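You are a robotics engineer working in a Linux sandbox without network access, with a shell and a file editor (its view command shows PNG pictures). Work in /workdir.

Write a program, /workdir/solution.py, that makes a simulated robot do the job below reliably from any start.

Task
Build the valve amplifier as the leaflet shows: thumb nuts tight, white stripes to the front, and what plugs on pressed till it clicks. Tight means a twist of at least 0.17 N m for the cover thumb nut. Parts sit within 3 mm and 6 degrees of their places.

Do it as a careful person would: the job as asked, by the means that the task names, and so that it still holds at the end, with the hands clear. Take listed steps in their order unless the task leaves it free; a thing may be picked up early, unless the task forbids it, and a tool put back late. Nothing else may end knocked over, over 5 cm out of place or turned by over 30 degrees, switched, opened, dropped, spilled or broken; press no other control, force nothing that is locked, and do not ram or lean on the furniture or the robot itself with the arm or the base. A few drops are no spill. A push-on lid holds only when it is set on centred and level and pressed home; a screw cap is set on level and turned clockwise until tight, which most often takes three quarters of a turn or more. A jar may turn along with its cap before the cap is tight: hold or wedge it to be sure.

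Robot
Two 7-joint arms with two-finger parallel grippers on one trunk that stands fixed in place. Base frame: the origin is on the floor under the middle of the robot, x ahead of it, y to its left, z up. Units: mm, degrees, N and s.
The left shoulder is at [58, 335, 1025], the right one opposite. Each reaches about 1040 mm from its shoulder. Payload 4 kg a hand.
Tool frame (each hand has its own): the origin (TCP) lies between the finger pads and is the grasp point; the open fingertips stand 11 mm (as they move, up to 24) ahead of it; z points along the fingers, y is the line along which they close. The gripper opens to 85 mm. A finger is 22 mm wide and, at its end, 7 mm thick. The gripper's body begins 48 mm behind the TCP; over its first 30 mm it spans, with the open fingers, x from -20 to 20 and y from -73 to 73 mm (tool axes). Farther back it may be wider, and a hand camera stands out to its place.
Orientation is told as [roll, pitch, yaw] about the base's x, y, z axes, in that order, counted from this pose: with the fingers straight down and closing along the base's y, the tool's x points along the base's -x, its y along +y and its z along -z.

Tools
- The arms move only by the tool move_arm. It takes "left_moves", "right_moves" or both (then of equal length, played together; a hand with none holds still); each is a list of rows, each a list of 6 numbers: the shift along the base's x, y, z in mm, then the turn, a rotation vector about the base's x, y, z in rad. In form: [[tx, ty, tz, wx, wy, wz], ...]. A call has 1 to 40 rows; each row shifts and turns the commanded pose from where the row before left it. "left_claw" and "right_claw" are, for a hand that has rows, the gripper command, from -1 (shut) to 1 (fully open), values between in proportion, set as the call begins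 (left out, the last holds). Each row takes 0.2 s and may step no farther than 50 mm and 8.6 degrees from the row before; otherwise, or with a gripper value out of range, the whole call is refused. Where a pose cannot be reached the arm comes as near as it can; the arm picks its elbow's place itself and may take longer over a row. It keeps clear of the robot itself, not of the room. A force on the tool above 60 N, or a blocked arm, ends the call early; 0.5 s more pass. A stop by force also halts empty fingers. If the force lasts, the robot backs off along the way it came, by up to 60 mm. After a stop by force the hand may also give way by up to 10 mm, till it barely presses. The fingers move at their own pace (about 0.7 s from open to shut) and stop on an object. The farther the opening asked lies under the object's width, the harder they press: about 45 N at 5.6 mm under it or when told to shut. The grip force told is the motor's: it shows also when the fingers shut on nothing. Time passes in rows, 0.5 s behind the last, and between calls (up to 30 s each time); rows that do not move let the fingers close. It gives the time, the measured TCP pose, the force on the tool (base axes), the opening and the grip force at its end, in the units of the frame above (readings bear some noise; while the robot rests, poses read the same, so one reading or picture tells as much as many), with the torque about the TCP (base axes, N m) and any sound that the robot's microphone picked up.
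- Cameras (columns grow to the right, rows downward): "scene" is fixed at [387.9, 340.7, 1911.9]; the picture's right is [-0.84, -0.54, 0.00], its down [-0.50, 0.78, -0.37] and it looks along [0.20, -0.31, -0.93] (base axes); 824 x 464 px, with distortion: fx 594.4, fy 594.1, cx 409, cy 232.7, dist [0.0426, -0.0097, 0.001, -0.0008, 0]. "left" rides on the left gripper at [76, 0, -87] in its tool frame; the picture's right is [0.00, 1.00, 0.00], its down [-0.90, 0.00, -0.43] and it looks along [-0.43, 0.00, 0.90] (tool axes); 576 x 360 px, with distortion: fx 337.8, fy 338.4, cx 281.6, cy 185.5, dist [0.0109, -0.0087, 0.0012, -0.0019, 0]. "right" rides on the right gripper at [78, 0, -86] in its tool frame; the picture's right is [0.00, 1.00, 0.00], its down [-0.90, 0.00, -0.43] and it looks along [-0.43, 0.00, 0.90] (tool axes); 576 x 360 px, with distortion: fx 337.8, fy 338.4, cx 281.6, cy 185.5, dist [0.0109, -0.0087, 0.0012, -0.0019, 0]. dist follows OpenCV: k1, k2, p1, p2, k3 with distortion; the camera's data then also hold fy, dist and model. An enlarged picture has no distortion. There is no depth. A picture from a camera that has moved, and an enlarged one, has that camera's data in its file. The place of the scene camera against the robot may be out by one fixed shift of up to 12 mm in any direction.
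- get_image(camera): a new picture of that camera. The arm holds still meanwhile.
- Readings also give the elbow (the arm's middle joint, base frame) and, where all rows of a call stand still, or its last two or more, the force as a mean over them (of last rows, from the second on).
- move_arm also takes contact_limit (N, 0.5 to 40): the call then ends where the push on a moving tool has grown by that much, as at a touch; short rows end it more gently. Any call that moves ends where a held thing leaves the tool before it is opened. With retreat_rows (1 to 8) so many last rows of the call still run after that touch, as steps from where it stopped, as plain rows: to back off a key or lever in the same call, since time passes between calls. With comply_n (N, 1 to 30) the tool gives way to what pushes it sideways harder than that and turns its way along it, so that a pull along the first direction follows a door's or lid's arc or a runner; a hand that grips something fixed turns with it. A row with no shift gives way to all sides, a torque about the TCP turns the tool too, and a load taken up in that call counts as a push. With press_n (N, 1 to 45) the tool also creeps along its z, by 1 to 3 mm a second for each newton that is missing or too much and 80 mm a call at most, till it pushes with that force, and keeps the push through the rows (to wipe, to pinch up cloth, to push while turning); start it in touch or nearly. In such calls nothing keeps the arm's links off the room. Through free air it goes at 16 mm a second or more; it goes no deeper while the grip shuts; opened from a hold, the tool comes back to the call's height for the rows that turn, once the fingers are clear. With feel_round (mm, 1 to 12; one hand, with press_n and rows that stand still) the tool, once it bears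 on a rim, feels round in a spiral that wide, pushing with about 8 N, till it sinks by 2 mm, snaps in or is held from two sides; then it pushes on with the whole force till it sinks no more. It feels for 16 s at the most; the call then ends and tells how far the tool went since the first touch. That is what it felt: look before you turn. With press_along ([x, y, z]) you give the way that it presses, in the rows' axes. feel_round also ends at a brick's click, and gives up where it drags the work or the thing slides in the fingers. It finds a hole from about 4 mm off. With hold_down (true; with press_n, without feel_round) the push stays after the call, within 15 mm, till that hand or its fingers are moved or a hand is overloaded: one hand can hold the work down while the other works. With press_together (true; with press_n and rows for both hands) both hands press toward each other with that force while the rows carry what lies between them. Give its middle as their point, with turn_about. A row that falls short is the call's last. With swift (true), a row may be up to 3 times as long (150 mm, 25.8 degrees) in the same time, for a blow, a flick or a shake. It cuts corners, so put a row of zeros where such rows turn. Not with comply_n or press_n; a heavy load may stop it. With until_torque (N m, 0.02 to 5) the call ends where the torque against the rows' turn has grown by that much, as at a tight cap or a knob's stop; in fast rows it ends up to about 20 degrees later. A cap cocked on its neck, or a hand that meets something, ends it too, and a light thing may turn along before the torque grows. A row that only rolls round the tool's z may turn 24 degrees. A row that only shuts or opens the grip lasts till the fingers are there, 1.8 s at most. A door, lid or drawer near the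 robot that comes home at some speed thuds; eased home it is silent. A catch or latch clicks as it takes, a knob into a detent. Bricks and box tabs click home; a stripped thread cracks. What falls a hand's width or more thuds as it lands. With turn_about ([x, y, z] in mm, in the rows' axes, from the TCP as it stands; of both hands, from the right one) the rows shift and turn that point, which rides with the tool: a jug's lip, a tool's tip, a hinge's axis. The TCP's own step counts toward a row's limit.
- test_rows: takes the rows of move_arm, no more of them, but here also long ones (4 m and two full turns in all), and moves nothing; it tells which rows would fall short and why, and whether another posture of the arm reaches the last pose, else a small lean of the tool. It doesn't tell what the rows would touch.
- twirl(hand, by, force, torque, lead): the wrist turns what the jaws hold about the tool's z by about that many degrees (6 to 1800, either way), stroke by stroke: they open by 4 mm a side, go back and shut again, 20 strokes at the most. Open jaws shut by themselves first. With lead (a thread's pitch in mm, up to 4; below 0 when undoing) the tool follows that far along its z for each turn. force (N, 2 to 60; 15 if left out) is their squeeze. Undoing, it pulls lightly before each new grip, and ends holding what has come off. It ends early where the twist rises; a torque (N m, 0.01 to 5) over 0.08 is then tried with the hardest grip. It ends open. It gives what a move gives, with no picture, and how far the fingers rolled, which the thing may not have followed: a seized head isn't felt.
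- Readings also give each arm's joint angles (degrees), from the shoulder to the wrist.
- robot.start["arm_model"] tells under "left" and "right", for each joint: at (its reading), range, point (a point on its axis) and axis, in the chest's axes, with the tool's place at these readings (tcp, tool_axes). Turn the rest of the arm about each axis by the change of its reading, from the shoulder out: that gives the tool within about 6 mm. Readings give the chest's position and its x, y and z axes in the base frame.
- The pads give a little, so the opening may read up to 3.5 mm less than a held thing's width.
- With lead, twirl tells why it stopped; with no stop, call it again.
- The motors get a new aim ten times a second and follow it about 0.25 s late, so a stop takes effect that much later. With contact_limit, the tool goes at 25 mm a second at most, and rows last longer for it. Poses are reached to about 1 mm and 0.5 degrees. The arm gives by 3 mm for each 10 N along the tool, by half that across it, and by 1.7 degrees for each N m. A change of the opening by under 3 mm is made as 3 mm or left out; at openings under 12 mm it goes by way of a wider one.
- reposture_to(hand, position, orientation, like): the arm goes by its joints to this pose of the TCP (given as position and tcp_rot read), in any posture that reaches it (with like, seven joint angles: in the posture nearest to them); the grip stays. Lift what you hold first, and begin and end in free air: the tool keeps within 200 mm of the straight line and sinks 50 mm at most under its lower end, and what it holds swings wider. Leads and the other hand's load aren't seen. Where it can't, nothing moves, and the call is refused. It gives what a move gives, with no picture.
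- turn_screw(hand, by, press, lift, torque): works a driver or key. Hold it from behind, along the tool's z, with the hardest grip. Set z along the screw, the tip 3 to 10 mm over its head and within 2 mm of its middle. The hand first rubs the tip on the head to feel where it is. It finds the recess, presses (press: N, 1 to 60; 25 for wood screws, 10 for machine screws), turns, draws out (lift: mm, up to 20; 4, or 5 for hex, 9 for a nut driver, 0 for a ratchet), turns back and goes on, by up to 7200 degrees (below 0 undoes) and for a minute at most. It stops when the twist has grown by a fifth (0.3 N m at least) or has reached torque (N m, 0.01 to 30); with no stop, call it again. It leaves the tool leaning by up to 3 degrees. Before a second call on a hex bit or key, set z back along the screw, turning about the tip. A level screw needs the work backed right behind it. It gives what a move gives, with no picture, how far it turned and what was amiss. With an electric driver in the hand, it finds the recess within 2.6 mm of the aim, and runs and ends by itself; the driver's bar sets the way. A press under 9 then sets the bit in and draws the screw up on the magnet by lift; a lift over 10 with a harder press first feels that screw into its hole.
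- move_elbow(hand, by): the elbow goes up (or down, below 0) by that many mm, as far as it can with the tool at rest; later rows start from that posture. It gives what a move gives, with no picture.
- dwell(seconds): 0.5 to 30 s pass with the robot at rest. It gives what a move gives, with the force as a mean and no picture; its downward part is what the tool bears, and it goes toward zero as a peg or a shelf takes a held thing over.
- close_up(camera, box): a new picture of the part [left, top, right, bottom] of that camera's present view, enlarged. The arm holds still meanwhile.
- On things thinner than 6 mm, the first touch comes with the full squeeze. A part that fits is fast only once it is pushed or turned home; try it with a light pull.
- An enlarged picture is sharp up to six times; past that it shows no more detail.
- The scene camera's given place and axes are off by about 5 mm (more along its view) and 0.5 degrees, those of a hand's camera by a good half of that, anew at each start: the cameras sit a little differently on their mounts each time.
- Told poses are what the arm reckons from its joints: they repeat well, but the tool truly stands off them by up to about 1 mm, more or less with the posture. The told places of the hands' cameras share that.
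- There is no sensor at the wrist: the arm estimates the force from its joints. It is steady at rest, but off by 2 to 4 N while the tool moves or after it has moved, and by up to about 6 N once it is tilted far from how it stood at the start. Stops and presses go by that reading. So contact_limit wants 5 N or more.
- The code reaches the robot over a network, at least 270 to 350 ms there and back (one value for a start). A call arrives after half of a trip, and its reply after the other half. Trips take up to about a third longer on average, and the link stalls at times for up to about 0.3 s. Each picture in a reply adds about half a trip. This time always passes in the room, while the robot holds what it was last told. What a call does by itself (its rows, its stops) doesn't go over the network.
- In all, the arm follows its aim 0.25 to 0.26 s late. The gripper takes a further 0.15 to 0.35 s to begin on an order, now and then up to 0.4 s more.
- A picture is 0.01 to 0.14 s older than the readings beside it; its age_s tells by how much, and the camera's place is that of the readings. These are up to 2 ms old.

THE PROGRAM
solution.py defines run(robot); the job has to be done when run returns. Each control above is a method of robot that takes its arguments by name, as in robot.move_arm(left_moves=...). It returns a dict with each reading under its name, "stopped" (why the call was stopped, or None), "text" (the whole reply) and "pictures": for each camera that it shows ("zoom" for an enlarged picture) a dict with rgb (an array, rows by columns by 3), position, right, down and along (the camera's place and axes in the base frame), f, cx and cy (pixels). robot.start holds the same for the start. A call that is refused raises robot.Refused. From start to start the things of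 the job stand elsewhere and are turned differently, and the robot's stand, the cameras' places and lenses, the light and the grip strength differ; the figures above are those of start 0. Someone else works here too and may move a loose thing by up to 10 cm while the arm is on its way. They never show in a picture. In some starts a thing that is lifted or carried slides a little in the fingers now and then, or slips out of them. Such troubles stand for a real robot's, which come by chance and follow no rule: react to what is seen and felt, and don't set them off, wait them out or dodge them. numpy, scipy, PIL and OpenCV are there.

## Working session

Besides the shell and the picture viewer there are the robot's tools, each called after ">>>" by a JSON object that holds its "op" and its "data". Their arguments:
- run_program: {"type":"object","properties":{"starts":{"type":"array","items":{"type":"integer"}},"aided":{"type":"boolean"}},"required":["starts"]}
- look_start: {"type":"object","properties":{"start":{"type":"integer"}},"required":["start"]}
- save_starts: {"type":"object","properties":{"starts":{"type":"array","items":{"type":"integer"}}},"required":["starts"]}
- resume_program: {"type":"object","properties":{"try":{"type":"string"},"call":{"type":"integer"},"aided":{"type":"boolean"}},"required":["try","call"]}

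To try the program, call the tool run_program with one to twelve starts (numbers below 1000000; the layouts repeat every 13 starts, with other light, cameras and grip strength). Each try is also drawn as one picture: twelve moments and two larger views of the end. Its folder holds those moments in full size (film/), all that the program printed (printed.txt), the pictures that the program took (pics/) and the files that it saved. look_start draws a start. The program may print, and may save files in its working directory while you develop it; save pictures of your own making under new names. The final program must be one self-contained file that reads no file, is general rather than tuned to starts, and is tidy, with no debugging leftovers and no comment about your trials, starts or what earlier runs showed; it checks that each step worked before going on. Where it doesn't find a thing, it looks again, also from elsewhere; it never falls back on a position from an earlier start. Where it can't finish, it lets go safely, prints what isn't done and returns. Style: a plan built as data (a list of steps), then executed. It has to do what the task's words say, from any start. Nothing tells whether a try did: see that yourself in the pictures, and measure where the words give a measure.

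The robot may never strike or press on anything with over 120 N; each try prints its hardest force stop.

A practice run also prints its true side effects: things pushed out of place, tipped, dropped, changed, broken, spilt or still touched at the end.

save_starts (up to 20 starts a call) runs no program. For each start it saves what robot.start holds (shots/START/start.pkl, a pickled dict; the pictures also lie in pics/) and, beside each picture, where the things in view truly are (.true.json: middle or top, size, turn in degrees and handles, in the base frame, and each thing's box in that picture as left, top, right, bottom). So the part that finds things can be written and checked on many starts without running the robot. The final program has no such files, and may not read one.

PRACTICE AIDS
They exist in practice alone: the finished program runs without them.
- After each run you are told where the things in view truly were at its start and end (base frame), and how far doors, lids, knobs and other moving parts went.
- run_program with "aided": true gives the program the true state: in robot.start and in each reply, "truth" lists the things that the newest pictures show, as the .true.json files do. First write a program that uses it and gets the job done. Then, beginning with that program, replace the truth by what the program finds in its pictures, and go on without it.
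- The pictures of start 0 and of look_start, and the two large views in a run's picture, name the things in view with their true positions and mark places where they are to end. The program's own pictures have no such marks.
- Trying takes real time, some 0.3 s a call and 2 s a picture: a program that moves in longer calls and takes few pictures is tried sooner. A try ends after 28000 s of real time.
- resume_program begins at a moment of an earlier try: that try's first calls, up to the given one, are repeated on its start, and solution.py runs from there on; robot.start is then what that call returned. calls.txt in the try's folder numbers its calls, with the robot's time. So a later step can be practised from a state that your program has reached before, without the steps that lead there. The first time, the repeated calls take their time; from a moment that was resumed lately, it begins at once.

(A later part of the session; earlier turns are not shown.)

```bash
cd /workdir && cat src/62_job.py
```

```text
# ---------------------------------------------------------------------------
# The job
# ---------------------------------------------------------------------------

TIGHT = 0.25  # N m: the twist that a thumb nut has to stand twice running, with a reserve over what is asked


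class Job(Workplace):
    def choose(self, kind, seat):
        """The next move toward getting a thing of this kind onto the seat."""
        best = NO_MOVE
        things = sorted(self.loose(kind), key=lambda thing: (distance(thing.pose, seat.pose) > 25, not thing.upright,
                                                            not thing.read, distance(thing.pose, seat.pose)))
        things = things[:1] if things and distance(things[0].pose, seat.pose) <= 25 else things
        for thing in things:
            best = min(best, self.planner.next_move(thing, seat), key=lambda move: move.cost)
            if best.cost < 16:
                return best
        if best.cost == np.inf or best.margin < 3:
            for thing in things if best is NO_MOVE else [best.thing]:
                clearing = self.planner.clearing_move(thing)
                if clearing.cost < np.inf:
                    return clearing
        for thing in things if best.cost == np.inf else ():
            best = min(best, self.planner.rescue(thing), key=lambda move: move.cost)
        if best.cost == np.inf:
            for thing in things:
                self.nudge(thing)
                self.miss(thing)
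            raise Trouble(f"no {kind.name} can be gripped" if things else f"no {kind.name} was found")
        return best

    def nudge(self, thing):
        """Draws a thing that can't be gripped toward where it can."""
        self.study(thing)
        if thing not in self.scene.things or not (plan := self.planner.nudge(thing)):
            return
        hand, tool, way = plan
        log('nudge', hand.name, thing.middle, round(lean(thing.pose)), 180 - round(lean(tool)), way)  #DEV
        self.use(hand)
        self.go(hand, raised(tool, max(30, self.terrain().headroom([tool], gripper_points(0))[0])), 0)
        hand.creep(raised(tool, 8))
        if hand.move(raised(tool, -10), step=2, contact_limit=7)["stopped"]:
            hand.push(9)
            hand.move(shift(way) @ hand.aim, step=4, press_n=9, press_along=[0, 0, -1])
            thing.pose = shift(way) @ thing.pose
        hand.rise(50)

    def room(self, thing, tool, width):
        return margins(tool[None], np.array([width]), self.terrain(thing))[0]

    def approach(self, kind, seat):
        """Plans a move and brings the hand over its thing, till a look from there bears the plan out."""
        studied = None
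        for _ in range(7):
            if not self.loose(kind):
                self.hunt(kind)
            move = self.choose(kind, seat)
            thing, hand, before = move.thing, move.hand, move.thing.pose
            informed = thing.read or move.place is not seat
            log('plan', thing.kind.name, thing.middle, round(lean(thing.pose)), hand.name, round(move.cost, 1), 'margin', move.margin, 'w', move.width, 'tilts', 180 - round(lean(thing.pose @ move.grasp)), 180 - round(lean(move.goal @ move.grasp)), 'to', move.goal[:3, 3], round(lean(move.goal)), move.place is seat)  #DEV
            if not thing.read and (move.place is seat if thing.kind.plug else thing.lying and lean(move.goal) < 45):
                self.study(studied := thing)
                continue
            opening = opening_for(move.width, move.margin)
            tool = thing.pose @ move.grasp
            self.use(hand)
            self.go(hand, raised(tool, max(30, self.terrain().headroom([tool], gripper_points(opening))[0])), opening)
            view = hand.picture(around(thing.middle, thing.shape.radius + 35))
            seen = shows_well(view, thing, self.scene.bodies(thing), 0.45)
            if seen and thing not in review(self.scene, [view], thing):
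                hand.mishaps.append(hand.aim)
                self.miss(thing)
                continue
            if seen and thing.kind.shape is KNOB and thing.upright:
                seen = read_stripe(view, thing, self.scene.bodies(thing))
            if not seen and thing is not studied:
                self.study(studied := thing)
            elif informed and angle_between(before, thing.pose) < 8:
                if self.room(thing, thing.pose @ move.grasp, move.width) >= min(move.margin, 5):
                    return move
        raise Trouble(f"the {kind.name} could not be made out")

    def pick(self, move):
        """Comes down around the thing, grips it and lifts it."""
        thing, hand = move.thing, move.hand
        tool = thing.pose @ move.grasp
        hand.move(raised(tool, hand.aim[2, 3] - tool[2, 3]))
        if not hand.creep(tool):
            raise Trouble(f"the fingers met something on the way down to a {thing.kind.name}")
        view = hand.picture(around(thing.middle, thing.shape.radius + 8))
        shape, others = self.scene.ensemble(thing)
        fit = fit_edges([view], Body(shape, thing.pose), belief((1.5, 1.5, 0.7), (1, 1, 2)), others, (2.5, 1.5, 0.8), 1.5)
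        others = self.scene.bodies(thing)
        log('at grasp', round(fit.support, 2), fit.count, round(sighting(view, thing, others)[1], 1), motion(thing.pose, fit.pose, thing.middle) * [1, 1, 1, 57, 57, 57], 'hand off', apply(inverse(fit.pose @ move.grasp), hand.aim[:3, 3]))  #DEV
        share, likeness = sighting(view, thing, others)
        if share > 0.3 and fit.support < (0.3 if likeness > -0.5 else 0.6):
            raise Trouble(f"the {thing.kind.name} is no longer between the fingers")
        thing.pose = fit.pose if fit.support > 0.45 else thing.pose
        if distance(hand.aim, thing.pose @ move.grasp) > 1.3:
            hand.creep(pose(hand.aim[:3, :3], (thing.pose @ move.grasp)[:3, 3]))
        hand.grip(0)
        load = Load(hand, thing, squared(thing.kind, inverse(thing.pose) @ hand.aim), move.width)
        if not load.gripped:
            raise Trouble(f"the fingers did not close on the {thing.kind.name}")
        start = hand.aim
        for height, options in ((22, {}), (44, {"comply_n": 4})):  # what has clicked on takes a straight pull
            if hand.move(raised(start, height), step=11, **options)["stopped"]:
                break
            if hand.pose[2, 3] > start[2, 3] + 12:
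                self.scene.things.remove(thing)
                self.load = load
                return
        else:
            hand.move(start, step=11, contact_limit=30)
        thing.pulls += load.gripped
        raise Trouble(f"the {thing.kind.name} did not come up")

    def line_up(self, place, goal):
        """Looks at the held thing and its place, and moves it to just over it. Gives how far it was off."""
        load, hand, thing = self.load, self.load.hand, self.load.thing
        thing.pose = hand.aim @ inverse(load.grasp)
        view = hand.picture(np.vstack([around(thing.middle, thing.shape.radius), around(goal[:3, 3], 62)]))
        thing.pose = hand.aim @ inverse(load.grasp)
        load.confirm()
        if place.holder is self.scene.chassis:
            self.confirm_chassis(view, thing)
        elif place.holder:
            fit = self.scene.fit(place.holder, [view], extra=[thing])
            log('holder', round(fit.support, 2), fit.count, fit.pose[:3, 3] - place.holder.pose[:3, 3])  #DEV
            if fit.support > 0.45 and fit.count > 10:
                place.holder.pose = pose(place.holder.pose[:3, :3], fit.pose[:3, 3])
        backdrop = [body for body in self.scene.bodies() if body is not self.scene.table]  # foreign things lie on that
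        fit = fit_held([view, *self.witness(place)], thing, backdrop)
        share, likeness = sighting(view, Body(thing.shape, fit.pose), backdrop)
        if fit.support < 0.3 and likeness < 1 and share > 0.1:
            raise Trouble(f"the {thing.kind.name} is not between the fingers as it was")
        thing.pose = fit.pose
        if thing.kind.shape is KNOB and thing.upright:
            read_stripe(view, thing, self.scene.bodies())
        load.grasp, goal = inverse(thing.pose) @ hand.aim, place.now(goal)
        tool, height = goal @ load.grasp, place.entry + 4
        off = max(np.linalg.norm(apply(goal, z * Z)[:2] - apply(thing.pose, z * Z)[:2]) for z in (thing.shape.low[2], 20))
        log('line up', thing.pose[:3, 3] - goal[:3, 3], round(angle_between(thing.pose, goal), 1), round(off, 2))  #DEV
        if not self.room(thing, raised(tool, place.home + 1), load.width):
            raise Trouble(f"the {thing.kind.name} sits badly between the fingers")
        level = raised(tool, max(hand.aim[2, 3] - tool[2, 3], height))
        if not hand.creep(level, raised(tool, height)):
            raise Trouble(f"the {thing.kind.name} met something on its way")
        return off

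    def height(self, goal):
        """How high the held thing is over its goal."""
        return self.load.hand.pose[2, 3] - (goal @ self.load.grasp)[2, 3]

    def lower(self, place, goal):
        """Lowers the held thing till it touches, and tells whether it went into its place."""
        for _ in range(2):
            self.load.hand.move(raised(goal @ self.load.grasp, place.home - 4), step=2 + place.entry // 20, contact_limit=7)
            self.load.confirm()
            log('lowered', round(self.height(goal), 1))  #DEV
            if self.height(goal) < place.gate:
                return True
        return not place.holder

    def feel(self, place, goal):
        """Feels round for the place, on whose rim the held thing stands. Gives the goal where it sank, or None."""
        hand = self.load.hand
        hand.push(9, feel_round=4)
        self.load.confirm()
        log('felt', round(self.height(goal), 1), (hand.pose - goal @ self.load.grasp)[:2, 3])  #DEV
        found = shift(*(hand.pose - goal @ self.load.grasp)[:2, 3], 0) @ goal
        return found if self.height(goal) < place.entry - 3 and self.lower(place, found) else None

    def press(self):
        """Presses the held thing home, harder and harder, and tells whether it clicked."""
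        hand = self.load.hand
        for force in (28, 37, 45):
            if not self.link.clicked:
                self.load.confirm()
                hand.push(force, comply_n=3)  # the arm's own side push would roll the thing between the pads
        if not self.link.clicked and hand.reading("force")[2] > 30:
            hand.move(raised(hand.aim, -7), step=2)
        return self.link.clicked

    def put(self, place, planned):
        """Carries the held thing to its place, lets it in, and presses it home if it is to click. Gives its pose."""
        load, hand = self.load, self.load.hand
        tool = place.now(planned) @ load.grasp
        self.go(hand, raised(tool, max(place.entry + 15, self.terrain().headroom([tool], load.points)[0])))
        for _ in range(3):
            for look in range(3 if place.holder else 1):
                if self.line_up(place, planned) < 0.9 and look:
                    break
            self.link.clicked = False
            reached = goal = place.now(planned)
            if not self.lower(place, goal):
                reached = self.feel(place, goal) if -6.5 < self.height(goal) - place.entry < 4 else None
            if reached is not None and (not place.clicks or self.press()):
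                return reached
            hand.ease_off()
            if not hand.rise(max(place.entry + 8 - self.height(goal), 12)):
                return goal  # only its place can hold it down
        raise Trouble(f"the {load.thing.kind.name} did not go into its place")

    def let_go(self, goal):
        """Opens the fingers and draws the hand up. The thing stays at the goal."""
        hand, thing, width = self.load.hand, self.load.thing, self.load.width
        hand.ease_off()
        opening = opening_for(width, max(self.room(thing, hand.pose, width), 2))
        hand.grip(opening)
        self.load, thing.pose = None, goal
        self.scene.things.append(thing)
        hand.rise(max(25, self.terrain().headroom([hand.aim], gripper_points(opening))[0]))

    def check(self, hand, thing, seat):
        """Whether a thing sits on its seat, stripe to the front. It takes two looks to find that it doesn't."""
        twists = []
        for bearing in (None, 0, 35, -35):
            if bearing is not None:
                front = direction(heading(-self.scene.chassis.pose[:3, 1]) + bearing, 32)
                if not (hand := self.look_from(apply(thing.pose, 20 * Z), front, 260)):
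                    continue
            view, others = hand.picture(around(thing.middle, thing.shape.radius + 35)), self.scene.bodies(thing)
            self.confirm_chassis(view)
            fit = fit_edges([view], thing, belief(1.5, (1.5, 1.5, 3)), others, (2.5, 1.5, 0.8), 1.5)
            level = twist(np.r_[0, 0, 0, swing(fit.pose[:3, 2], Z)], apply(fit.pose, thing.shape.middle)) @ fit.pose
            T = find_stripe(view, thing.kind.shape, level, others) if thing.kind.striped else level
            off = inverse(self.scene.chassis.pose @ seat) @ (level if T is None else T)
            twisted = abs(wrap(heading(off[:3, 0]), thing.kind.period)) * (thing.kind.period > 15)
            log('check', thing.kind.name, T is not None, round(fit.support, 2), fit.count, off[:3, 3], round(lean(fit.pose), 1), round(wrap(heading(off[:3, 0]), thing.kind.period), 1))  #DEV
            sits = fit.support > 0.35 and np.linalg.norm(off[:2, 3]) < 3 and lean(fit.pose) < 5
            if T is not None and fit.support > 0.35:
                twists.append(twisted)
                sits = sits and (twisted < 4.5 or len(twists) > 1 and np.mean(twists) < 5.5)
                if sits or len(twists) > 1:
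                    return sits
        return sits and thing.kind.plug and not twists  # a plug's key has let it in only the right way round

    def mount(self, kind, seat):
        """Makes the next move toward having a thing of this kind on the seat. Tells whether it now sits there."""
        place = Place(self.scene.chassis.pose @ seat, self.scene.chassis, kind.entry, kind.gate, kind.home, kind.clicks)
        for thing in self.loose(kind):
            if thing.pulls > 1 and distance(thing.pose, place.pose) < 8:
                print(f"not done well: a {kind.name} may sit askew, and does not come off again")
                thing.mounted = True
                return True
        if not (thing := self.scene.seated(seat)):
            move = self.approach(kind, place)
            self.pick(move)
            thing, goal = move.thing, self.put(move.place, move.goal)
            self.let_go(raised(goal, 0 if self.link.clicked else move.place.home))
            thing.mounted = move.place is place and self.link.clicked == kind.clicks
            thing.detours += move.place is not place
        thing.mounted = thing.mounted and self.check(self.hand_near(thing), thing, seat)
        thing.stripe_seen = thing.stripe_seen and (thing.mounted or not thing.kind.plug)
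        return thing.mounted

    def hand_near(self, thing):
        """A hand whose camera is at a thing."""
        hand = min(self.hands, key=lambda hand: distance(hand.pose, thing.pose))
        return hand if hand.sees(thing.middle, 350) else self.look_from(thing.middle, direction(180, 15), 260) or hand

    def tighten(self, kind, seat):
        """Turns the thumb nut on this seat clockwise, stroke by stroke. Tells whether it is tight."""
        if not (nut := self.scene.seated(seat)):
            self.mount(kind, seat)
            return False
        hand, hold, first, sweep = self.planner.strokes(nut, self.scene.chassis.pose @ seat)
        log('strokes', hand.name, 180 - round(lean(hold)), first, sweep)  #DEV

        def tool(yaw, height):
            return shift(apply(self.scene.chassis.pose @ seat, height * Z)) @ turn(Z, yaw) @ hold

        def arc(start, end, height, pace=22):
            return [tool(yaw, height) for yaw in np.linspace(start, end, int(abs(end - start) / pace) + 2)[1:]]

        yaw, twists = first - sweep / 2, [0]
        self.use(hand)
        self.go(hand, tool(yaw, 40), HALF_OPEN)
        view = hand.picture(around(nut.middle, 70))
        self.confirm_chassis(view)
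        if sighting(view, nut, self.scene.bodies(nut))[1] < 0:
            nut.mounted = False
            raise Trouble("a thumb nut is not on its stud")
        hand.move(tool(yaw, 40))
        hand.creep(tool(yaw, 1.5))
        for _ in range(32):
            hand.follow(arc(yaw, first, 1.5), swift=True)
            if hand.off(tool(first, 1.5), 3.5):
                raise Trouble("the hand did not get round a thumb nut")
            hand.grip(0)
            if hand.width < 18:
                raise Trouble("the fingers did not close on a thumb nut")
            gently = twists[-1] > TIGHT  # a brisk stroke on a tight nut would slip off it and drag the chassis
            yaw = first - (min(sweep - 5, 45) if gently else sweep - 5)
            if hand.follow(arc(first, yaw, 0.5, 4 if gently else 22), swift=not gently, until_torque=0.55)["stopped"]:
                yaw = yaw - 5 + (heading(hand.pose[:3, 1]) - heading(tool(yaw, 0)[:3, 1]) + 20) % 360 - 20
                hand.follow([tool(yaw, 0.5)] * 3)
            held = hand.reading("wrist_torque")[2]  # the joints' friction is in this, and stays when the fingers open
            hand.grip(HALF_OPEN)
            twists.append(held - hand.reading("wrist_torque")[2])
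            log('stroke', round(first - yaw), held, round(twists[-1], 2))  #DEV
            if min(twists[-2:]) > TIGHT:
                nut.pose = self.scene.chassis.pose @ seat
                return hand.rise(40)
        raise Trouble("a thumb nut did not get tight")

    def recover(self):
        """After a trouble: frees the hands, sets down what one still holds, and looks for what got lost."""
        load = self.load
        self.link.call("dwell", seconds=1.5)
        for hand in self.hands:
            hand.aim = hand.pose
            hand.mishaps.append(hand.aim)
            hand.ease_off()
            if hand.reading("grasp_force") > 8 and not (load and load.hand is hand):
                hand.grip(max(hand.width + 14, HALF_OPEN))
        if not load:
            return
        hand, thing = load.hand, load.thing
        load.troubles += 1
        thing.stripe_seen = False
        if load.gripped and not hand.rise(20):
            return self.let_go(hand.pose @ inverse(load.grasp))
        if load.gripped and load.troubles < 3 and (way := self.planner.way_down(hand, thing, load.grasp, load.width)):
            return self.let_go(self.put(*way))
        thing.pose = hand.pose @ inverse(load.grasp)
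        if hand.width > 2.5:
            spots = self.planner.roomy_spots(thing, self.terrain()) if load.troubles < 6 else []
            poses = [shift(spot + 60 * Z - thing.middle) @ hand.pose for spot in spots]
            if poses := [T for T in poses if hand.arm.postures([T])[1].max() > 12]:
                over = poses[load.troubles // 4 % len(poses)]
                self.go(hand, raised(over, self.terrain().headroom([over], load.points)[0]))
            hand.move(raised(hand.aim, -200), step=5, contact_limit=7)
            thing.pose = hand.pose @ inverse(load.grasp)
        hand.grip(min(max(hand.width, load.width) + 12, 85))
        self.load = None
        hand.rise(60)
        self.hunt(thing.kind, np.r_[thing.middle[:2], self.scene.floor(thing.middle[None]) + 10])

    def attempt(self, action, *arguments):
        """What the action gives, or None after a trouble."""
        try:
            if self.troubled:
                self.recover()
            self.troubled = False
            return action(self, *arguments)
        except (Trouble, ValueError) as trouble:
            log(traceback.format_exc() if isinstance(trouble, ValueError) else '')  #DEV
            print(f"  {trouble}")
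            self.troubled = True

    def carry_out(self, step):
        """Tries a step till it is done, and tells whether it is."""
        for hand in self.hands:
            hand.mishaps.clear()
        return any(self.attempt(step.action, *step.arguments) for _ in range(step.tries))

    def withdraw(self):
        """Takes both hands clear of the work."""
        for hand in sorted(self.hands, key=lambda hand: hand.parked):
            self.park(hand)
        return True


@dataclass
class Step:
    name: str
    action: object  # a method of the job that tells whether the step is done
    arguments: tuple = ()
    tries: int = 20


def make_plan():
    """The steps of the leaflet, in its order."""
    plan = [Step("find the chassis and the parts", Job.survey, tries=3)]
    for kind in KINDS.values():
        for number, seat in enumerate(kind.seats, 1):
            plan.append(Step(f"put on {kind.name} {number}", Job.mount, (kind, seat)))
            if kind.shape is NUT:
                plan.append(Step(f"tighten {kind.name} {number}", Job.tighten, (kind, seat), tries=6))
    return plan


def run(robot):
    job, plan = Job(robot), make_plan()
    plan = begin(job, plan)  #DEV
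    for number, step in enumerate(plan):
        if not job.carry_out(step):
            print("FAILED", step.name); DEV['failed'] = DEV.get('failed', 0) + 1  #DEV
            if DEV['failed'] < 2: continue  #DEV
            print("not done:", ", ".join(left.name for left in plan[number:]))
            break
        print("done:", step.name)
        checkpoint(job, plan[number + 1:])  #DEV
    if not job.carry_out(Step("take the hands clear", Job.withdraw, tries=8)):
        print("not done: take the hands clear")
```

```bash
cd /workdir && cat src/60_work.py src/54_look.py
```

```text
# ---------------------------------------------------------------------------
# The workplace: getting about in it, and keeping track of what is in it
# ---------------------------------------------------------------------------

# From where a hand surveys its half of the table: the point that it looks at (x, and y to its own side),
# the camera's distance, and the tool's yaw and tilt.
SURVEY_STANCES = [(665, 230, 500, 0, 17), (688, 230, 580, 180, -21)]
FURTHER_STANCES = [(680, 20, 450, 180, -30), (690, 500, 480, 180, -21), (830, 260, 480, 180, -35), (540, 300, 450, 180, -5)]
# From where a thing is studied: the bearing and the slant of the camera as seen from it.
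SIDE_LOOKS = [(bearing, 35) for bearing in (180, 100, 260, 0, 50, 310, 140, 220, 75, 285, 25, 335)]
TOP_LOOKS = [(180, 20), (290, 20), (70, 20)]
UNKNOWN_TABLE = Terrain(np.full(MAP_SIZE, TABLE_HEIGHT + 150, np.float32))


@dataclass(eq=False)
class Load:
    """A thing in a hand."""
    hand: Hand
    thing: Thing
    grasp: np.ndarray
    width: int
    troubles: int = 0

    @property
    def points(self):
        return np.vstack([gripper_points(self.width), apply(inverse(self.grasp), self.thing.kind.shape.hull(6))])

    @property
    def gripped(self):
        return abs(self.hand.width - self.width) < 5.5

    def confirm(self):
        if not self.gripped:
            raise Trouble(f"the {self.thing.kind.name} has slipped")


class Workplace:
    """The two hands and what they know of the table."""

    def __init__(self, robot):
        self.link = Link(robot)
        self.hands = [Hand(self.link, name) for name in ("left", "right")]
        self.scene = self.planner = self.load = None
        self.troubled = False

    def terrain(self, *but):
        """What stands on the table. A load is kept well over it, since it may slide down in the fingers."""
        slide = min(0.45 * self.load.thing.shape.high[2], 30) if self.load else 0
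        return self.scene.terrain(*but, clearance=8 + slide) if self.scene else UNKNOWN_TABLE

    def go(self, hand, T, width=None):
        """Takes a hand through free air. An empty one opens to the width on its way."""
        hand.parked = False
        if self.load and self.load.hand is hand:
            hand.travel(T, self.terrain(), self.load.points)
        else:
            openings = sorted(int(np.clip(opening, 0, 85)) for opening in (hand.width, width or hand.width))
            hand.travel(T, self.terrain(), closing_points(*openings), width)

    def park(self, hand):
        """Takes a hand out of the other's way, to where its camera watches that work from the side."""
        if not hand.parked:
            self.go(hand, tool_pose((390, 420 * hand.side, 1170), -50 * hand.side, 45))
            hand.parked = True

    def use(self, hand):
        for other in self.hands:
            if other is not hand:
                self.park(other)

    def views_from(self, hand, stance):
        x, y, span, yaw, tilt = stance
        target = np.array([x, y * hand.side, TABLE_HEIGHT + MAT_THICKNESS])
        self.go(hand, hand.facing(tool_pose((0, 0, 0), yaw, tilt), target, span), HALF_OPEN)
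        return hand.panorama()

    def look_from(self, target, towards, span):
        """Takes the hand that gets there most easily to where it sees a point from one side, if need be from
        higher up and nearer. Gives that hand."""
        terrain, options = self.terrain(), []
        for lift, share in ((0, 1), (0.3, 0.85), (0.65, 0.75), (1, 0.7)):
            for hand in self.hands:
                poses = hand.vantages(target, share * span, unit(towards + lift * Z))
                poses = poses[(terrain.headroom(poses, gripper_points(60)) == 0) & (poses[:, 2, 2] < -0.4)]
                eases = hand.arm.postures(poses)[1].max((0, 2)) if len(poses) else ()
                options += [(angle_between(hand.aim, T) / 60 + 3 * hand.parked + 20 / ease, hand, T)
                            for T, ease in zip(poses, eases) if ease > 10]
            if options:
                options.sort(key=lambda option: option[0])
                _, hand, T = min(options[:5], key=lambda option: option[0] + option[1].strain(option[2]))
                self.use(hand)
                self.go(hand, T, 60)
                return hand
        return None

    def seek_chassis(self, groups):
        """The chassis, as each hand's group of views shows it. They grow by further views till they do."""
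        further = list(itertools.product(FURTHER_STANCES, zip(self.hands, groups)))
        while not (chassis := find_chassis([Evidence(view) for views in groups for view in views], TABLE_HEIGHT)):
            if not further:
                raise Trouble("the chassis was not found")
            stance, (hand, views) = further.pop(0)
            self.use(hand)
            views += self.views_from(hand, stance)
        return chassis

    def survey(self):
        """Calibrates the cameras, and finds the chassis, the mat and all that lies around."""
        groups = [[view for stance in SURVEY_STANCES for view in self.views_from(hand, stance)] for hand in self.hands]
        for hand, views in zip(self.hands, groups):
            hand.calibrate(views)
        chassis = self.seek_chassis(groups)
        views = groups[0] + groups[1]
        for _ in range(2):
            for hand, group, error in zip(self.hands, groups, camera_turns(groups, chassis)):
                hand.mount = hand.mount @ twist(np.r_[0, 0, 0, error], inverse(hand.mount)[:3, 3])
                for view in group:
                    hand.locate(view)
            chassis.pose = fit_chassis(views, chassis.pose)
        evidence = [Evidence(view) for view in views]
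        self.scene = Scene(evidence, chassis)
        self.scene.search(evidence)
        self.planner = Planner(self.scene, self.hands)
        log('survey', chassis.pose[:3, 3], heading(chassis.pose[:3, 0]), [(k.name, self.scene.lacking(k)) for k in KINDS.values() if self.scene.lacking(k)])  #DEV
        return True

    def confirm_chassis(self, view, *extra):
        """Refits the chassis in a view. If it isn't there, finds it anew, which ends what the hand was doing."""
        if not follow_chassis(view, self.scene, extra):
            busy_first = sorted(self.hands, key=lambda hand: hand.parked)
            views = {hand: self.views_from(hand, SURVEY_STANCES[1]) for hand in busy_first}
            self.scene.move_chassis(self.seek_chassis([views[hand] for hand in self.hands]).pose)
            raise Trouble("the chassis was not where it had been")

    def witness(self, place):
        """A view of the load over its place as the idle hand sees it, if it does, set right by what takes it there."""
        busy, thing = self.load.hand, self.load.thing
        idle = next(hand for hand in self.hands if hand is not busy)
        if not (place.holder and idle.parked and idle.sees(thing.middle, 1000)):
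            return []
        view = idle.picture(np.vstack([around(thing.middle, thing.shape.radius), around(place.pose[:3, 3], 45)]))
        view.hands.append(Body(gripper(round(busy.width + 2)), busy.aim))
        holder, others = self.scene.built() if place.holder is self.scene.chassis else (place.holder, self.scene.bodies(place.holder))
        T = slide_to_edges([view], holder, lattice((6, 6, 0), 1.5, view.pose[:3, :3]), [*others, thing])
        fit = fit_edges([view], Body(holder.shape, T), belief((3, 3, 0.1), 0.01, view.pose[:3, :3]), [*others, thing], (2, 1, 0.7))
        log('witness', round(fit.support, 2), fit.count, fit.pose[:3, 3] - holder.pose[:3, 3])  #DEV
        view.pose = holder.pose @ inverse(fit.pose) @ view.pose
        return [view] if fit.support > 0.4 and fit.count > 12 else []

    def loose(self, kind):
        return [thing for thing in self.scene.things if thing.kind is kind and not thing.mounted]

    def hunt(self, kind, near=None):
        """Looks from one side after another till all things of a kind are known again."""
        views = []
        for towards in [direction(180, 8), direction(90, 28), direction(270, 28)] if near is not None else ():
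            if hand := self.look_from(near, towards, 330):
                views.append(hand.picture(around(near, 130)))
                review(self.scene, views)
                if not self.scene.lacking(kind):
                    return
        hands = sorted(self.hands, key=lambda hand: hand.parked)
        for stance, hand in itertools.product(SURVEY_STANCES[::-1] + FURTHER_STANCES, hands):
            self.use(hand)
            views = views[-6:] + self.views_from(hand, stance)
            review(self.scene, views)
            if not self.scene.lacking(kind):
                return

    def study(self, thing):
        """Looks at a thing from one side after another till it is seen, with its stripe, or proves to be elsewhere."""
        blank, along = 0, heading(thing.pose[:3, 2])
        looks = SIDE_LOOKS if thing.kind.plug else TOP_LOOKS
        for bearing, slant in [(along, 40), (along + 180, 40), *TOP_LOOKS] if thing.lying else looks:
            if hand := self.look_from(thing.middle, direction(bearing, slant), 300):
                view = hand.picture(around(thing.middle, 60))
                if not shows_well(view, thing, self.scene.bodies(thing), 0.4):
                    continue
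                if thing not in review(self.scene, [view], thing):
                    return self.miss(thing)
                wanted = thing.kind.striped and (thing.upright or thing.lying and not thing.kind.plug)
                if not wanted or read_stripe(view, thing, self.scene.bodies(thing)):
                    return self.read_others(hand) if thing.kind.plug else None
                blank += 1
        if blank < 2 or thing.kind.plug or not thing.upright:
            raise Trouble(f"a {thing.kind.name} could not be seen well enough")
        thing.pose = thing.overturned  # a knob with no stripe on top stands on its head

    def read_others(self, hand):
        """Reads the stripes of the other standing plugs that the hand's camera sees from where it is."""
        for thing in self.scene.things:
            if thing.kind.plug and thing.upright and not thing.read and hand.sees(thing.pose[:3, 3], 400):
                view = hand.picture(around(thing.middle, 55))
                fit = self.scene.fit(thing, [view], 3)
                log('other', thing.kind.name, thing.middle, fit.pose[:3, 3] - thing.pose[:3, 3], round(fit.support, 2), fit.count)  #DEV
                if fit.support > 0.6 and fit.count > 50:
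                    thing.pose = fit.pose
                    read_stripe(view, thing, self.scene.bodies(thing))

    def miss(self, thing):
        """Gives up a thing that is not where it was, and looks for it around there."""
        if thing in self.scene.things:
            self.scene.things.remove(thing)
        if self.scene.lacking(thing.kind):
            self.hunt(thing.kind, thing.middle)


# ---------------------------------------------------------------------------
# Looking closely at things that are known
# ---------------------------------------------------------------------------

def around(point, radius):
    return point + radius * np.vstack([np.eye(3), -np.eye(3)])


def in_sight(view, points, bodies):
    """Which of these points the view holds, with none of the bodies in front of them."""
    nearest = trace([*bodies, *view.hands], view.eye, unit(points - view.eye))[0]
    return view.shows(view.project(points)) & (nearest > np.linalg.norm(points - view.eye, axis=1) - 1.5)


def sighting(view, body, others):
    """The share of a body's near side that shows, and how much more its colours are its own than the backdrop's."""
    points, normals, materials, areas = body.shape.skin(max(2.5, body.shape.radius / 9))
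    points, normals = apply(body.pose, points), normals @ body.pose[:3, :3].T
    rays = unit(points - view.eye)
    weight = areas * np.maximum(-np.sum(rays * normals, 1), 0)
    shown = weight * in_sight(view, points, [body, *others])
    odds, index = likelihoods(view.sample(view.project(points))), np.arange(len(points))
    gains = np.clip(odds[materials, index] - odds[np.maximum(trace(others, view.eye, rays)[1], 0), index], -DOUBT[materials], 5)
    return shown.sum() / weight.sum(), shown @ gains / max(shown.sum(), 1e-6)


def shows_well(view, body, others, share):
    steep = unit(view.eye - body.middle)[2] > STEEP_ENOUGH
    return steep and view.holds(body) and sighting(view, body, others)[0] > share


def stripe_scores(view, poses, line, half_width, bodies):
    """For each pose: how much lighter the picture is along this line than to both sides of it."""
    shown = in_sight(view, carried(poses, line).astype(float).reshape(-1, 3), bodies).reshape(len(poses), -1)
    lanes = [view.sample(view.project(carried(poses, line + x * X))).min(-1)
             for x in (-half_width - 1.1, -half_width / 2, half_width / 2, half_width + 1.1)]
    contrast = np.minimum(lanes[1], lanes[2]) - np.maximum(lanes[0], lanes[3])
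    return np.sum(contrast * shown, 1) / np.maximum(shown.sum(1), 5)


def side_stripe(view, shape, T, others):
    """A plug's pose, turned till its stripe lies where the view shows it, or None; and whether it faces the view."""
    low, high = map(np.array, shape.marks[0][:2])
    line, yaws = np.linspace(low, high, 12)[1:-1] * [0, 1, 1], np.arange(0, 360, 1.5)
    poses = np.array([T @ turn(Z, yaw) for yaw in yaws])
    to_eye = unit(view.eye - carried(poses, line)[:, 0])
    across, facing, _ = np.einsum("ki,kij->jk", to_eye, poses[:, :3, :3] * [1, -1, 1])
    scores = stripe_scores(view, poses, line, high[0], [Body(shape, T), *others]) * (facing > 0.08)
    best = scores.argmax()
    log('stripe', round(scores.max()), round(facing[best], 2), round(across[best], 2), np.sort(scores[np.abs(wrap(yaws - yaws[best])) > 20])[-1].round())  #DEV
    if scores[best] < 30:
        return None, False
    offsets = wrap(yaws - yaws[best])
    weights = np.maximum(scores - scores[best] / 2, 0) * (np.abs(offsets) < 12)
    T = poses[best] @ turn(Z, weights @ offsets / weights.sum())
    T = fit_edges([view], Body(shape, T), belief(0.3, (0.3, 0.3, 2), T[:3, :3]), others, (0.8, 0.5), 1.0).pose
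    return T, facing[best] > max(0.13, 0.7 * abs(across[best]))


def top_stripe(view, T, others):
    """A knob's pose, turned as the stripe on its top runs, wherever that lies; None if the view shows none."""
    low, high = map(np.array, KNOB.marks[1][:2])
    line, bodies = np.linspace(low, high, 12)[1:-1] * [0, 1, 1], [Body(KNOB, T), *others]
    if unit(view.eye - T[:3, 3]) @ T[:3, 2] < 0.4:
        return None
    poses = np.array([T @ turn(Z, yaw) @ shift(x * X) for yaw in range(0, 360, 4) for x in np.arange(-2.4, 2.5, 0.8)])
    scores = stripe_scores(view, poses, line, high[0], bodies)
    log('top stripe', round(scores.max()))  #DEV
    lane, across = poses[scores.argmax()], np.linspace(-2.6, 2.6, 41)
    for _ in range(2):
        points = apply(lane, line[:, None] + across[:, None] * X)
        light = view.sample(view.project(points)).min(-1)
        light -= np.linspace(light[:, :3].mean(1), light[:, -3:].mean(1), len(across)).T
        rows = in_sight(view, points[:, 10:31:10].reshape(-1, 3), bodies).reshape(len(line), -1).all(1)
        rows &= light.max(1) > max(25, 0.6 * np.median(light.max(1)))
        if rows.sum() < 6 or scores.max() < 25:
            return None
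        weights = np.clip(light[rows] / light[rows].max(1, keepdims=True) - 0.35, 0, 0.3)
        slope, offset = np.polyfit(line[rows, 1], weights @ across / weights.sum(1), 1)
        lane = lane @ shift(offset * X) @ turn(Z, -np.degrees(np.arctan(slope)))
    return pose(lane[:3, :3], T[:3, 3])


def find_stripe(view, shape, T, others):
    """The pose, turned about its axis to its stripe; None if the view does not show that squarely."""
    if shape is KNOB:
        return top_stripe(view, T, others)
    T, squarely = side_stripe(view, shape, T, others)
    return T if squarely else None


def read_stripe(view, thing, others):
    """Turns a thing to its stripe if the view shows that. A knob shows by it which of its ends is the top."""
    for T in [thing.pose] + [thing.overturned] * (not thing.kind.plug):
        T = find_stripe(view, thing.kind.shape, T, others)
        if T is not None:
            thing.pose, thing.stripe_seen = T, True
            return True
    return False


def review(scene, views, target=None):
    """Refits the loose things that these views show well, and seeks those that are lacking. Gives those seen."""
    confirmed, doubted = [], {}
    for thing in [thing for thing in scene.things if not thing.mounted]:
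        others, sought = scene.bodies(thing), thing is target
        showing = [view for view in views if shows_well(view, thing, others, 0.35 if sought else 0.7)]
        if showing:
            fit = scene.fit(thing, showing, 7.5 if sought else 3)
            in_place, likeness = (max(sighting(view, Body(thing.shape, T), others)[1] for view in showing) for T in (thing.pose, fit.pose))
            log('review', sought, thing.kind.name, round(lean(fit.pose)), thing.middle, apply(fit.pose, thing.shape.middle) - thing.middle, round(fit.support, 2), fit.count, round(likeness, 1), round(in_place, 1))  #DEV
            close = distance(fit.pose, thing.pose) < 3
            needed = 0.45 if sought and close and likeness > 1 else 0.62 if likeness > 0.5 else 0.8 if close else np.inf
            if fit.support > needed and fit.count > 8 + 10 * (not close):
                thing.pose = fit.pose
                confirmed.append(thing)
            elif thing.kind.seats and (sought or in_place < -0.5 and fit.support < 0.55):
                doubted[thing] = in_place
    scene.things = [thing for thing in scene.things if thing not in doubted]
    found = []
    if any(scene.lacking(kind) for kind in KINDS.values() if kind.seats):
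        known = len(scene.things)
        scene.search([Evidence(view) for view in views])
        found = scene.things[known:]
        log('searched', [(t.kind.name, t.middle.round(), round(lean(t.pose))) for t in found])  #DEV
    for thing, likeness in doubted.items():
        again = next((new for new in found if new.kind is thing.kind and new in scene.things and thing.lies_like(new)), None)
        if again:
            thing.pose = shift(again.middle - thing.middle) @ thing.pose
            scene.things[scene.things.index(again)] = thing
            confirmed.append(thing)
        elif likeness > 1 and thing is not target and scene.lacking(thing.kind) > 0 and not scene.clashes(thing):
            scene.things.append(thing)
    return confirmed + found


def squared(kind, grasp):
    """The grasp once the fingers have closed, which centres the thing and lays its sides flat on the pads."""
    T = inverse(grasp)
    jaws = T[1, :3]
    nearest = np.eye(3)[np.abs(jaws).argmax()] * np.sign(jaws[np.abs(jaws).argmax()])
    flat = nearest if kind.shape is COVER or nearest[2] else jaws * [1, 1, 0]
    pivot = apply(T, kind.shape.middle)
    T = twist(np.r_[0, -pivot[1], 0, swing(T[:3, :3] @ unit(flat), Y)], pivot) @ T
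    return inverse(T)


def fit_held(views, thing, others):
    """The fit of a thing between the fingers. It may have slid down the pads, or turned between them.

    The first view is the holding hand's own, which can follow it only a little way. A second one is from the side."""
    tool = views[0].hands[0].pose
    jaws, pads = tool[:3, 1], apply(tool, 12 * Z)
    up = unit(Z - jaws * jaws[2])
    axes = np.c_[np.cross(jaws, up), jaws, up]

    def settle(T, seen_in, shifts, pitch):
        skew = 2.5 if thing.kind.shape is FUSE else 0.7  # its short head does little to line it up with the pads
        return fit_edges(seen_in, Body(thing.shape, T), belief(shifts, (skew, pitch, 1.5), axes), others, (1.5, 1, 0.6), 1.5)

    def motions(slides, angles):
        return [shift(-slide * up) @ turn(jaws, angle, pads) for slide in slides for angle in angles]

    def colours(fit):
        return sum(np.prod(sighting(view, Body(thing.shape, fit.pose), others)) for view in views)

    still = settle(thing.pose, views[:1], 0.7, 1.2)
    if len(views) > 1:
        near = settle(slide_to_edges(views[1:], thing, motions(range(-2, 3), [0]), others), views, (0.7, 0.7, 2), 1.2)
        starts = [M @ thing.pose for M in motions(np.arange(0, min(thing.shape.high[2] / 2, 36), 12), (0, -18, 18))]
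        fine = [across @ M for M in motions(np.arange(-6, 6.1, 1.5), range(-9, 10, 3)) for across in lattice((2, 0, 0), 2, axes)]
        poses = [slide_to_edges(views, Body(thing.shape, T), fine, others) for T in starts]
    else:
        near, poses = still, [slide_to_edges(views, thing, motions(range(13), range(-15, 16, 3)), others)]
    slid = max((settle(T, views, (1, 0.7, 1.5), 2) for T in poses), key=lambda fit: fit.count * fit.support)
    log('held', len(views), *[x for f in (near, slid) for x in (round(f.support, 2), f.count, round(colours(f), 2), motion(thing.pose, f.pose, thing.middle).reshape(2, 3) @ axes * [[1], [57.3]])])  #DEV
    DEV['held'] = [(f, colours(f)) for f in (still, near, slid)]  #DEV
    better = slid.count > 1.1 * near.count + 3 and slid.support > near.support + 0.06 and colours(slid) > colours(near) + 0.03
    return slid if better else near if distance(near.pose, thing.pose) > 2.8 and near.support > 0.55 else still


def follow_chassis(view, scene, extra=()):
    """Refits the chassis close to where it is thought to be. Tells whether the view leaves no doubt that it is there."""
    built, others = scene.built()
    built.pose = raised(built.pose, scene.ground.max() + PLATE_HEIGHT - built.pose[2, 3])
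    fit = fit_edges([view], built, belief((3, 3, 0.8), (0.01, 0.01, 0.7)), [*others, *extra], (4, 2, 1, 0.6), 3.0)
    log('chassis', round(fit.support, 2), fit.count, motion(scene.chassis.pose, fit.pose, scene.chassis.middle) * [1, 1, 1, 57, 57, 57])  #DEV
    if fit.support > 0.45 and fit.count > 30:
        scene.move_chassis(fit.pose)
    return fit.support > 0.35
```

```bash
cd /workdir && awk -F'[][ ]' '$2>=730 && $2<=765' runs/031_start172/log.txt | grep -vE "review False|chassis 0" | cut -c1-220 | head -90
```

```text
[730 v212 1485s] holder 0.74 63 [ 0.6 -0.3  0. ]
[731 v213 1485s] witness 0.88 81 [-0.4 -0.1 -1. ]
[731 v213 1485s] held 2 0.88 160 4.18 [[-0.3  0.1  0.5] [-0.3 -0.1 -0. ]] 0.87 158 4.17 [[-0.4  0.1  0.6] [-0.2 -0.7 -0. ]]
[731 v213 1485s] line up [-0.9 -0.  16.3] 0.6 0.95
[732 v213 1488s]     mv l 2 {'limit': 9} at [570.8 385.2 835.8] err [0.6 0.  0.5] 0.3 F [-2.1 -1.6 -0.1] Mz 0.11 w 26.0 q [129 -72  90 105  83  79 121] 
[733 v214 1488s] holder 0.72 63 [-0.  -0.1  0. ]
[734 v215 1488s] witness 0.87 81 [-0.4 -0.1 -1. ]
[734 v215 1488s] held 2 0.87 160 4.25 [[-0.3 -0.   0.4] [-0.1 -0.2  0. ]] 0.87 159 4.22 [[-0.4 -0.   0.5] [-0.  -0.7 -0. ]]
[734 v215 1488s] line up [ 0.   0.6 16.3] 0.3 0.64
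[735 v215 1491s]     mv l 2 {'limit': 9} at [570.9 384.1 834.9] err [ 0.8 -1.  -0.4] 0.3 F [-1.3 -1.4  0.4] Mz 0.1 w 26.0 q [129 -72  91 105  83  78 121] 
[736 v215 1494s]   call move_arm {'contact_limit': 7} stopped in row 10 (left hand): the force on the tool changed by as much as was asked; the commanded pose now l [] [-1.9, -1.2, 1.6] 26.0 []
[736 v215 1494s]     mv l 10 {'limit': 7} at [570.9 384.1 820. ] err [ 0.8 -1.   4.7] 0.3 F [-1.9 -1.2  1.6] Mz 0.15 w 26.0 q [129 -73  92 106  85  77 120] 
[736 v215 1494s] lowered 0.7
[737 v215 1495s]     mv l 1 {'_claw': 0.01} at [570.9 384.2 819.9] err [ 0.   0.1 -0.1] 0.0 F [-1.7 -1.1  1.5] Mz 0.15 w 43.7 q [129 -73  92 106  85  77 120] 
[738 v215 1496s]     mv l 3 {} at [570.6 384.  865.2] err [-0.3 -0.1 -0.1] 0.0 F [-0.4 -0.8 -2.1] Mz 0.03 w 43.7 q [129 -69  88 103  79  80 123] 
[738 v215 1496s] plan driver valve [574.4 385.4 797.9] 0 left 25.5 margin 9.0 w 27 tilts 10 10 to [625.7 -92.1 822.3] 0 True
[739 v215 1500s]     mv l 4 {'_claw': 0.41} at [502.4 389.7 992.4] err [ 0.4 -0.2  0.3] 0.5 F [-0.2 -2.8 -1.1] Mz 0.1 w 60.5 q [115 -58  69 112  70  83 124] 
[740 v216 1500s] review True driver valve 0 [574.4 385.4 797.9] [ 0.  -0.5  0.1] 0.68 106 3.3 3.4
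[740 v216 1500s] stripe 160 0.46 -0.21 -0.0
[740 v216 1500s] plan driver valve [574.5 384.6 798. ] 0 left 25.6 margin 9.0 w 27 tilts 10 10 to [625.7 -92.1 822.3] 0 True
[741 v216 1503s]     mv l 4 {'_claw': 0.01} at [572.  384.2 863. ] err [ 0.7 -0.1 -0.7] 0.5 F [-1.8 -1.3  2. ] Mz 0.06 w 43.7 q [130 -70  89 101  78  81 124] 
[742 v217 1503s] review True driver valve 0 [574.5 384.6 798. ] [-0.9  0.1 -0. ] 0.71 101 3.4 3.4
[743 v217 1505s]     mv l 1 {} at [571.3 383.6 864. ] err [ 0.7 -0.8  0.6] 0.2 F [-0.3 -1.3 -0.7] Mz -0.06 w 43.7 q [130 -70  89 101  78  82 124] 
[744 v217 1508s]     mv l 5 {'limit': 9} at [571.1 383.4 819.8] err [ 0.5 -1.   0.3] 0.2 F [-0.9 -0.7  2.5] Mz 0.04 w 43.7 q [130 -73  93 104  83  78 121] 
[745 v218 1508s] at grasp 0.73 167 3.2 [ 1.4  0.2  0.3  0.2  0.8 -0. ] hand off [ 1.7 -0.6  0. ]
[746 v218 1509s]     mv l 1 {'limit': 9} at [572.6 384.7 820.2] err [0.4 0.1 0.4] 0.2 F [-0.4 -2.1  1.5] Mz 0.06 w 43.7 q [130 -73  93 103  83  78 122] 
[747 v218 1511s]     mv l 1 {'_claw': -1.0} at [572.5 384.6 820.1] err [0.3 0.  0.3] 0.2 F [-0.3 -2.3  1.4] Mz 0.07 w 26.0 q [130 -73  93 103  83  78 122] 
[748 v218 1512s]     mv l 2 {} at [572.1 384.4 842.1] err [-0.1 -0.2  0.3] 0.2 F [ 0.3 -1.1 -1.8] Mz -0.05 w 26.0 q [130 -71  91 102  80  80 123] 
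[749 v218 1514s]     mv l 7 {} at [ 419.5  383.6 1073.6] err [-0.2 -0.6  0.1] 0.0 F [-0.3 -1.6 -0.7] Mz -0.03 w 26.0 q [111 -49  59 103  51  98 125] 
[749 v218 1514s] 
[749 v218 1514s] PRINT   reposture_to was refused: it found no way there; nothing moved
[751 v218 1518s]     mv l 1 {} at [ 419.7  384.1 1094.3] err [0.3 0.3 0.6] 0.0 F [ 0.1 -1.6 -2.1] Mz -0.05 w 26.0 q [111 -48  58 100  49 100 126] 
[752 v218 1521s]     mv l 7 {} at [571. 385. 873.] err [-0.3 -0.2  0.6] 0.1 F [-1.2 -2.   1. ] Mz 0.1 w 26.0 q [129 -68  89 101  77  81 124] 
[753 v219 1521s] holder 0.7 93 [-0.3  0.4 -0. ]
[754 v220 1521s] witness 0.91 98 [ 0.  -0.4 -0.8]
[754 v220 1521s] held 2 0.75 139 4.38 [[-0.  -0.2  0.5] [ 0.1  0.7 -0. ]] 0.75 141 4.41 [[ 0.  -0.2  0.4] [ 0.   1.  -0. ]]
[754 v220 1521s] line up [-0.6 -0.  53.7] 0.7 0.76
[755 v220 1525s]     mv l 5 {'limit': 9} at [571.4 385.3 835.1] err [ 0.8 -0.3  0. ] 0.2 F [-2.  -0.5  1.3] Mz 0.1 w 26.0 q [129 -72  91 104  82  78 122] 
[756 v221 1525s] holder 0.73 62 [ 0.  -0.4  0. ]
[757 v222 1525s] witness 0.86 78 [-0.2 -0.2 -0.9]
[757 v222 1525s] held 2 0.88 161 4.27 [[ 0. -0.  0.] [ 0. -0. -0.]] 0.89 162 4.3 [[-0.  -0.   0.1] [ 0.  -0.5 -0. ]]
[757 v222 1525s] line up [-0.1  0.4 15.6] 0.4 0.53
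[758 v222 1528s]     mv l 2 {'limit': 9} at [571.4 385.3 836. ] err [1.  0.2 0.7] 0.2 F [-1.2 -0.8  1.1] Mz 0.08 w 26.0 q [129 -71  91 105  82  78 121] 
[759 v222 1531s]   call move_arm {'contact_limit': 7} stopped in row 10 (left hand): the force on the tool changed by as much as was asked; the commanded pose now l [] [-1.3, -1.8, 3.3] 26.0 []
[759 v222 1531s]     mv l 10 {'limit': 7} at [571.7 384.3 820.5] err [ 1.3 -0.8  5.2] 0.2 F [-1.3 -1.8  3.3] Mz 0.12 w 26.0 q [130 -73  93 105  84  77 120] 
[759 v222 1531s] lowered 1.2
[760 v222 1532s]     mv l 1 {'_claw': 0.01} at [571.7 384.4 820.4] err [ 0.   0.1 -0.1] 0.1 F [-1.  -1.7  2.8] Mz 0.12 w 43.7 q [130 -73  93 105  84  77 120] 
[761 v222 1534s]     mv l 3 {} at [571.5 384.2 865.1] err [-0.2 -0.1  0.1] 0.0 F [-1.3 -2.  -0.6] Mz -0.08 w 43.7 q [129 -69  89 103  79  80 123] 
[761 v222 1534s] plan driver valve [574.1 385.4 797.9] 0 left 25.5 margin 9.0 w 27 tilts 10 10 to [625.7 -92.1 822.3] 0 True
[762 v222 1537s]     mv l 4 {'_claw': 0.41} at [501.5 390.2 991.4] err [-0.3  0.3 -0.7] 0.4 F [-1.4 -2.  -1. ] Mz 0.04 w 60.5 q [115 -58  70 112  69  83 125] 
[763 v223 1537s] review True driver valve 0 [574.1 385.4 797.9] [ 0.2 -0.3  0. ] 0.75 120 3.3 3.3
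[763 v223 1537s] stripe 149 0.48 -0.19 -0.0
[763 v223 1537s] plan driver valve [574.4 385.  798. ] 0 left 25.6 margin 9.0 w 27 tilts 10 10 to [625.7 -92.1 822.3] 0 True
[764 v223 1541s]     mv l 4 {'_claw': 0.01} at [571.7 384.2 865.8] err [ 0.5 -0.6  0.7] 0.5 F [-0.2 -2.4  1.1] Mz 0.17 w 43.7 q [130 -69  89 101  77  81 125] 
[765 v224 1541s] review True driver valve 0 [574.4 385.  798. ] [-0.1  0.1 -0. ] 0.68 96 3.4 3.4
```

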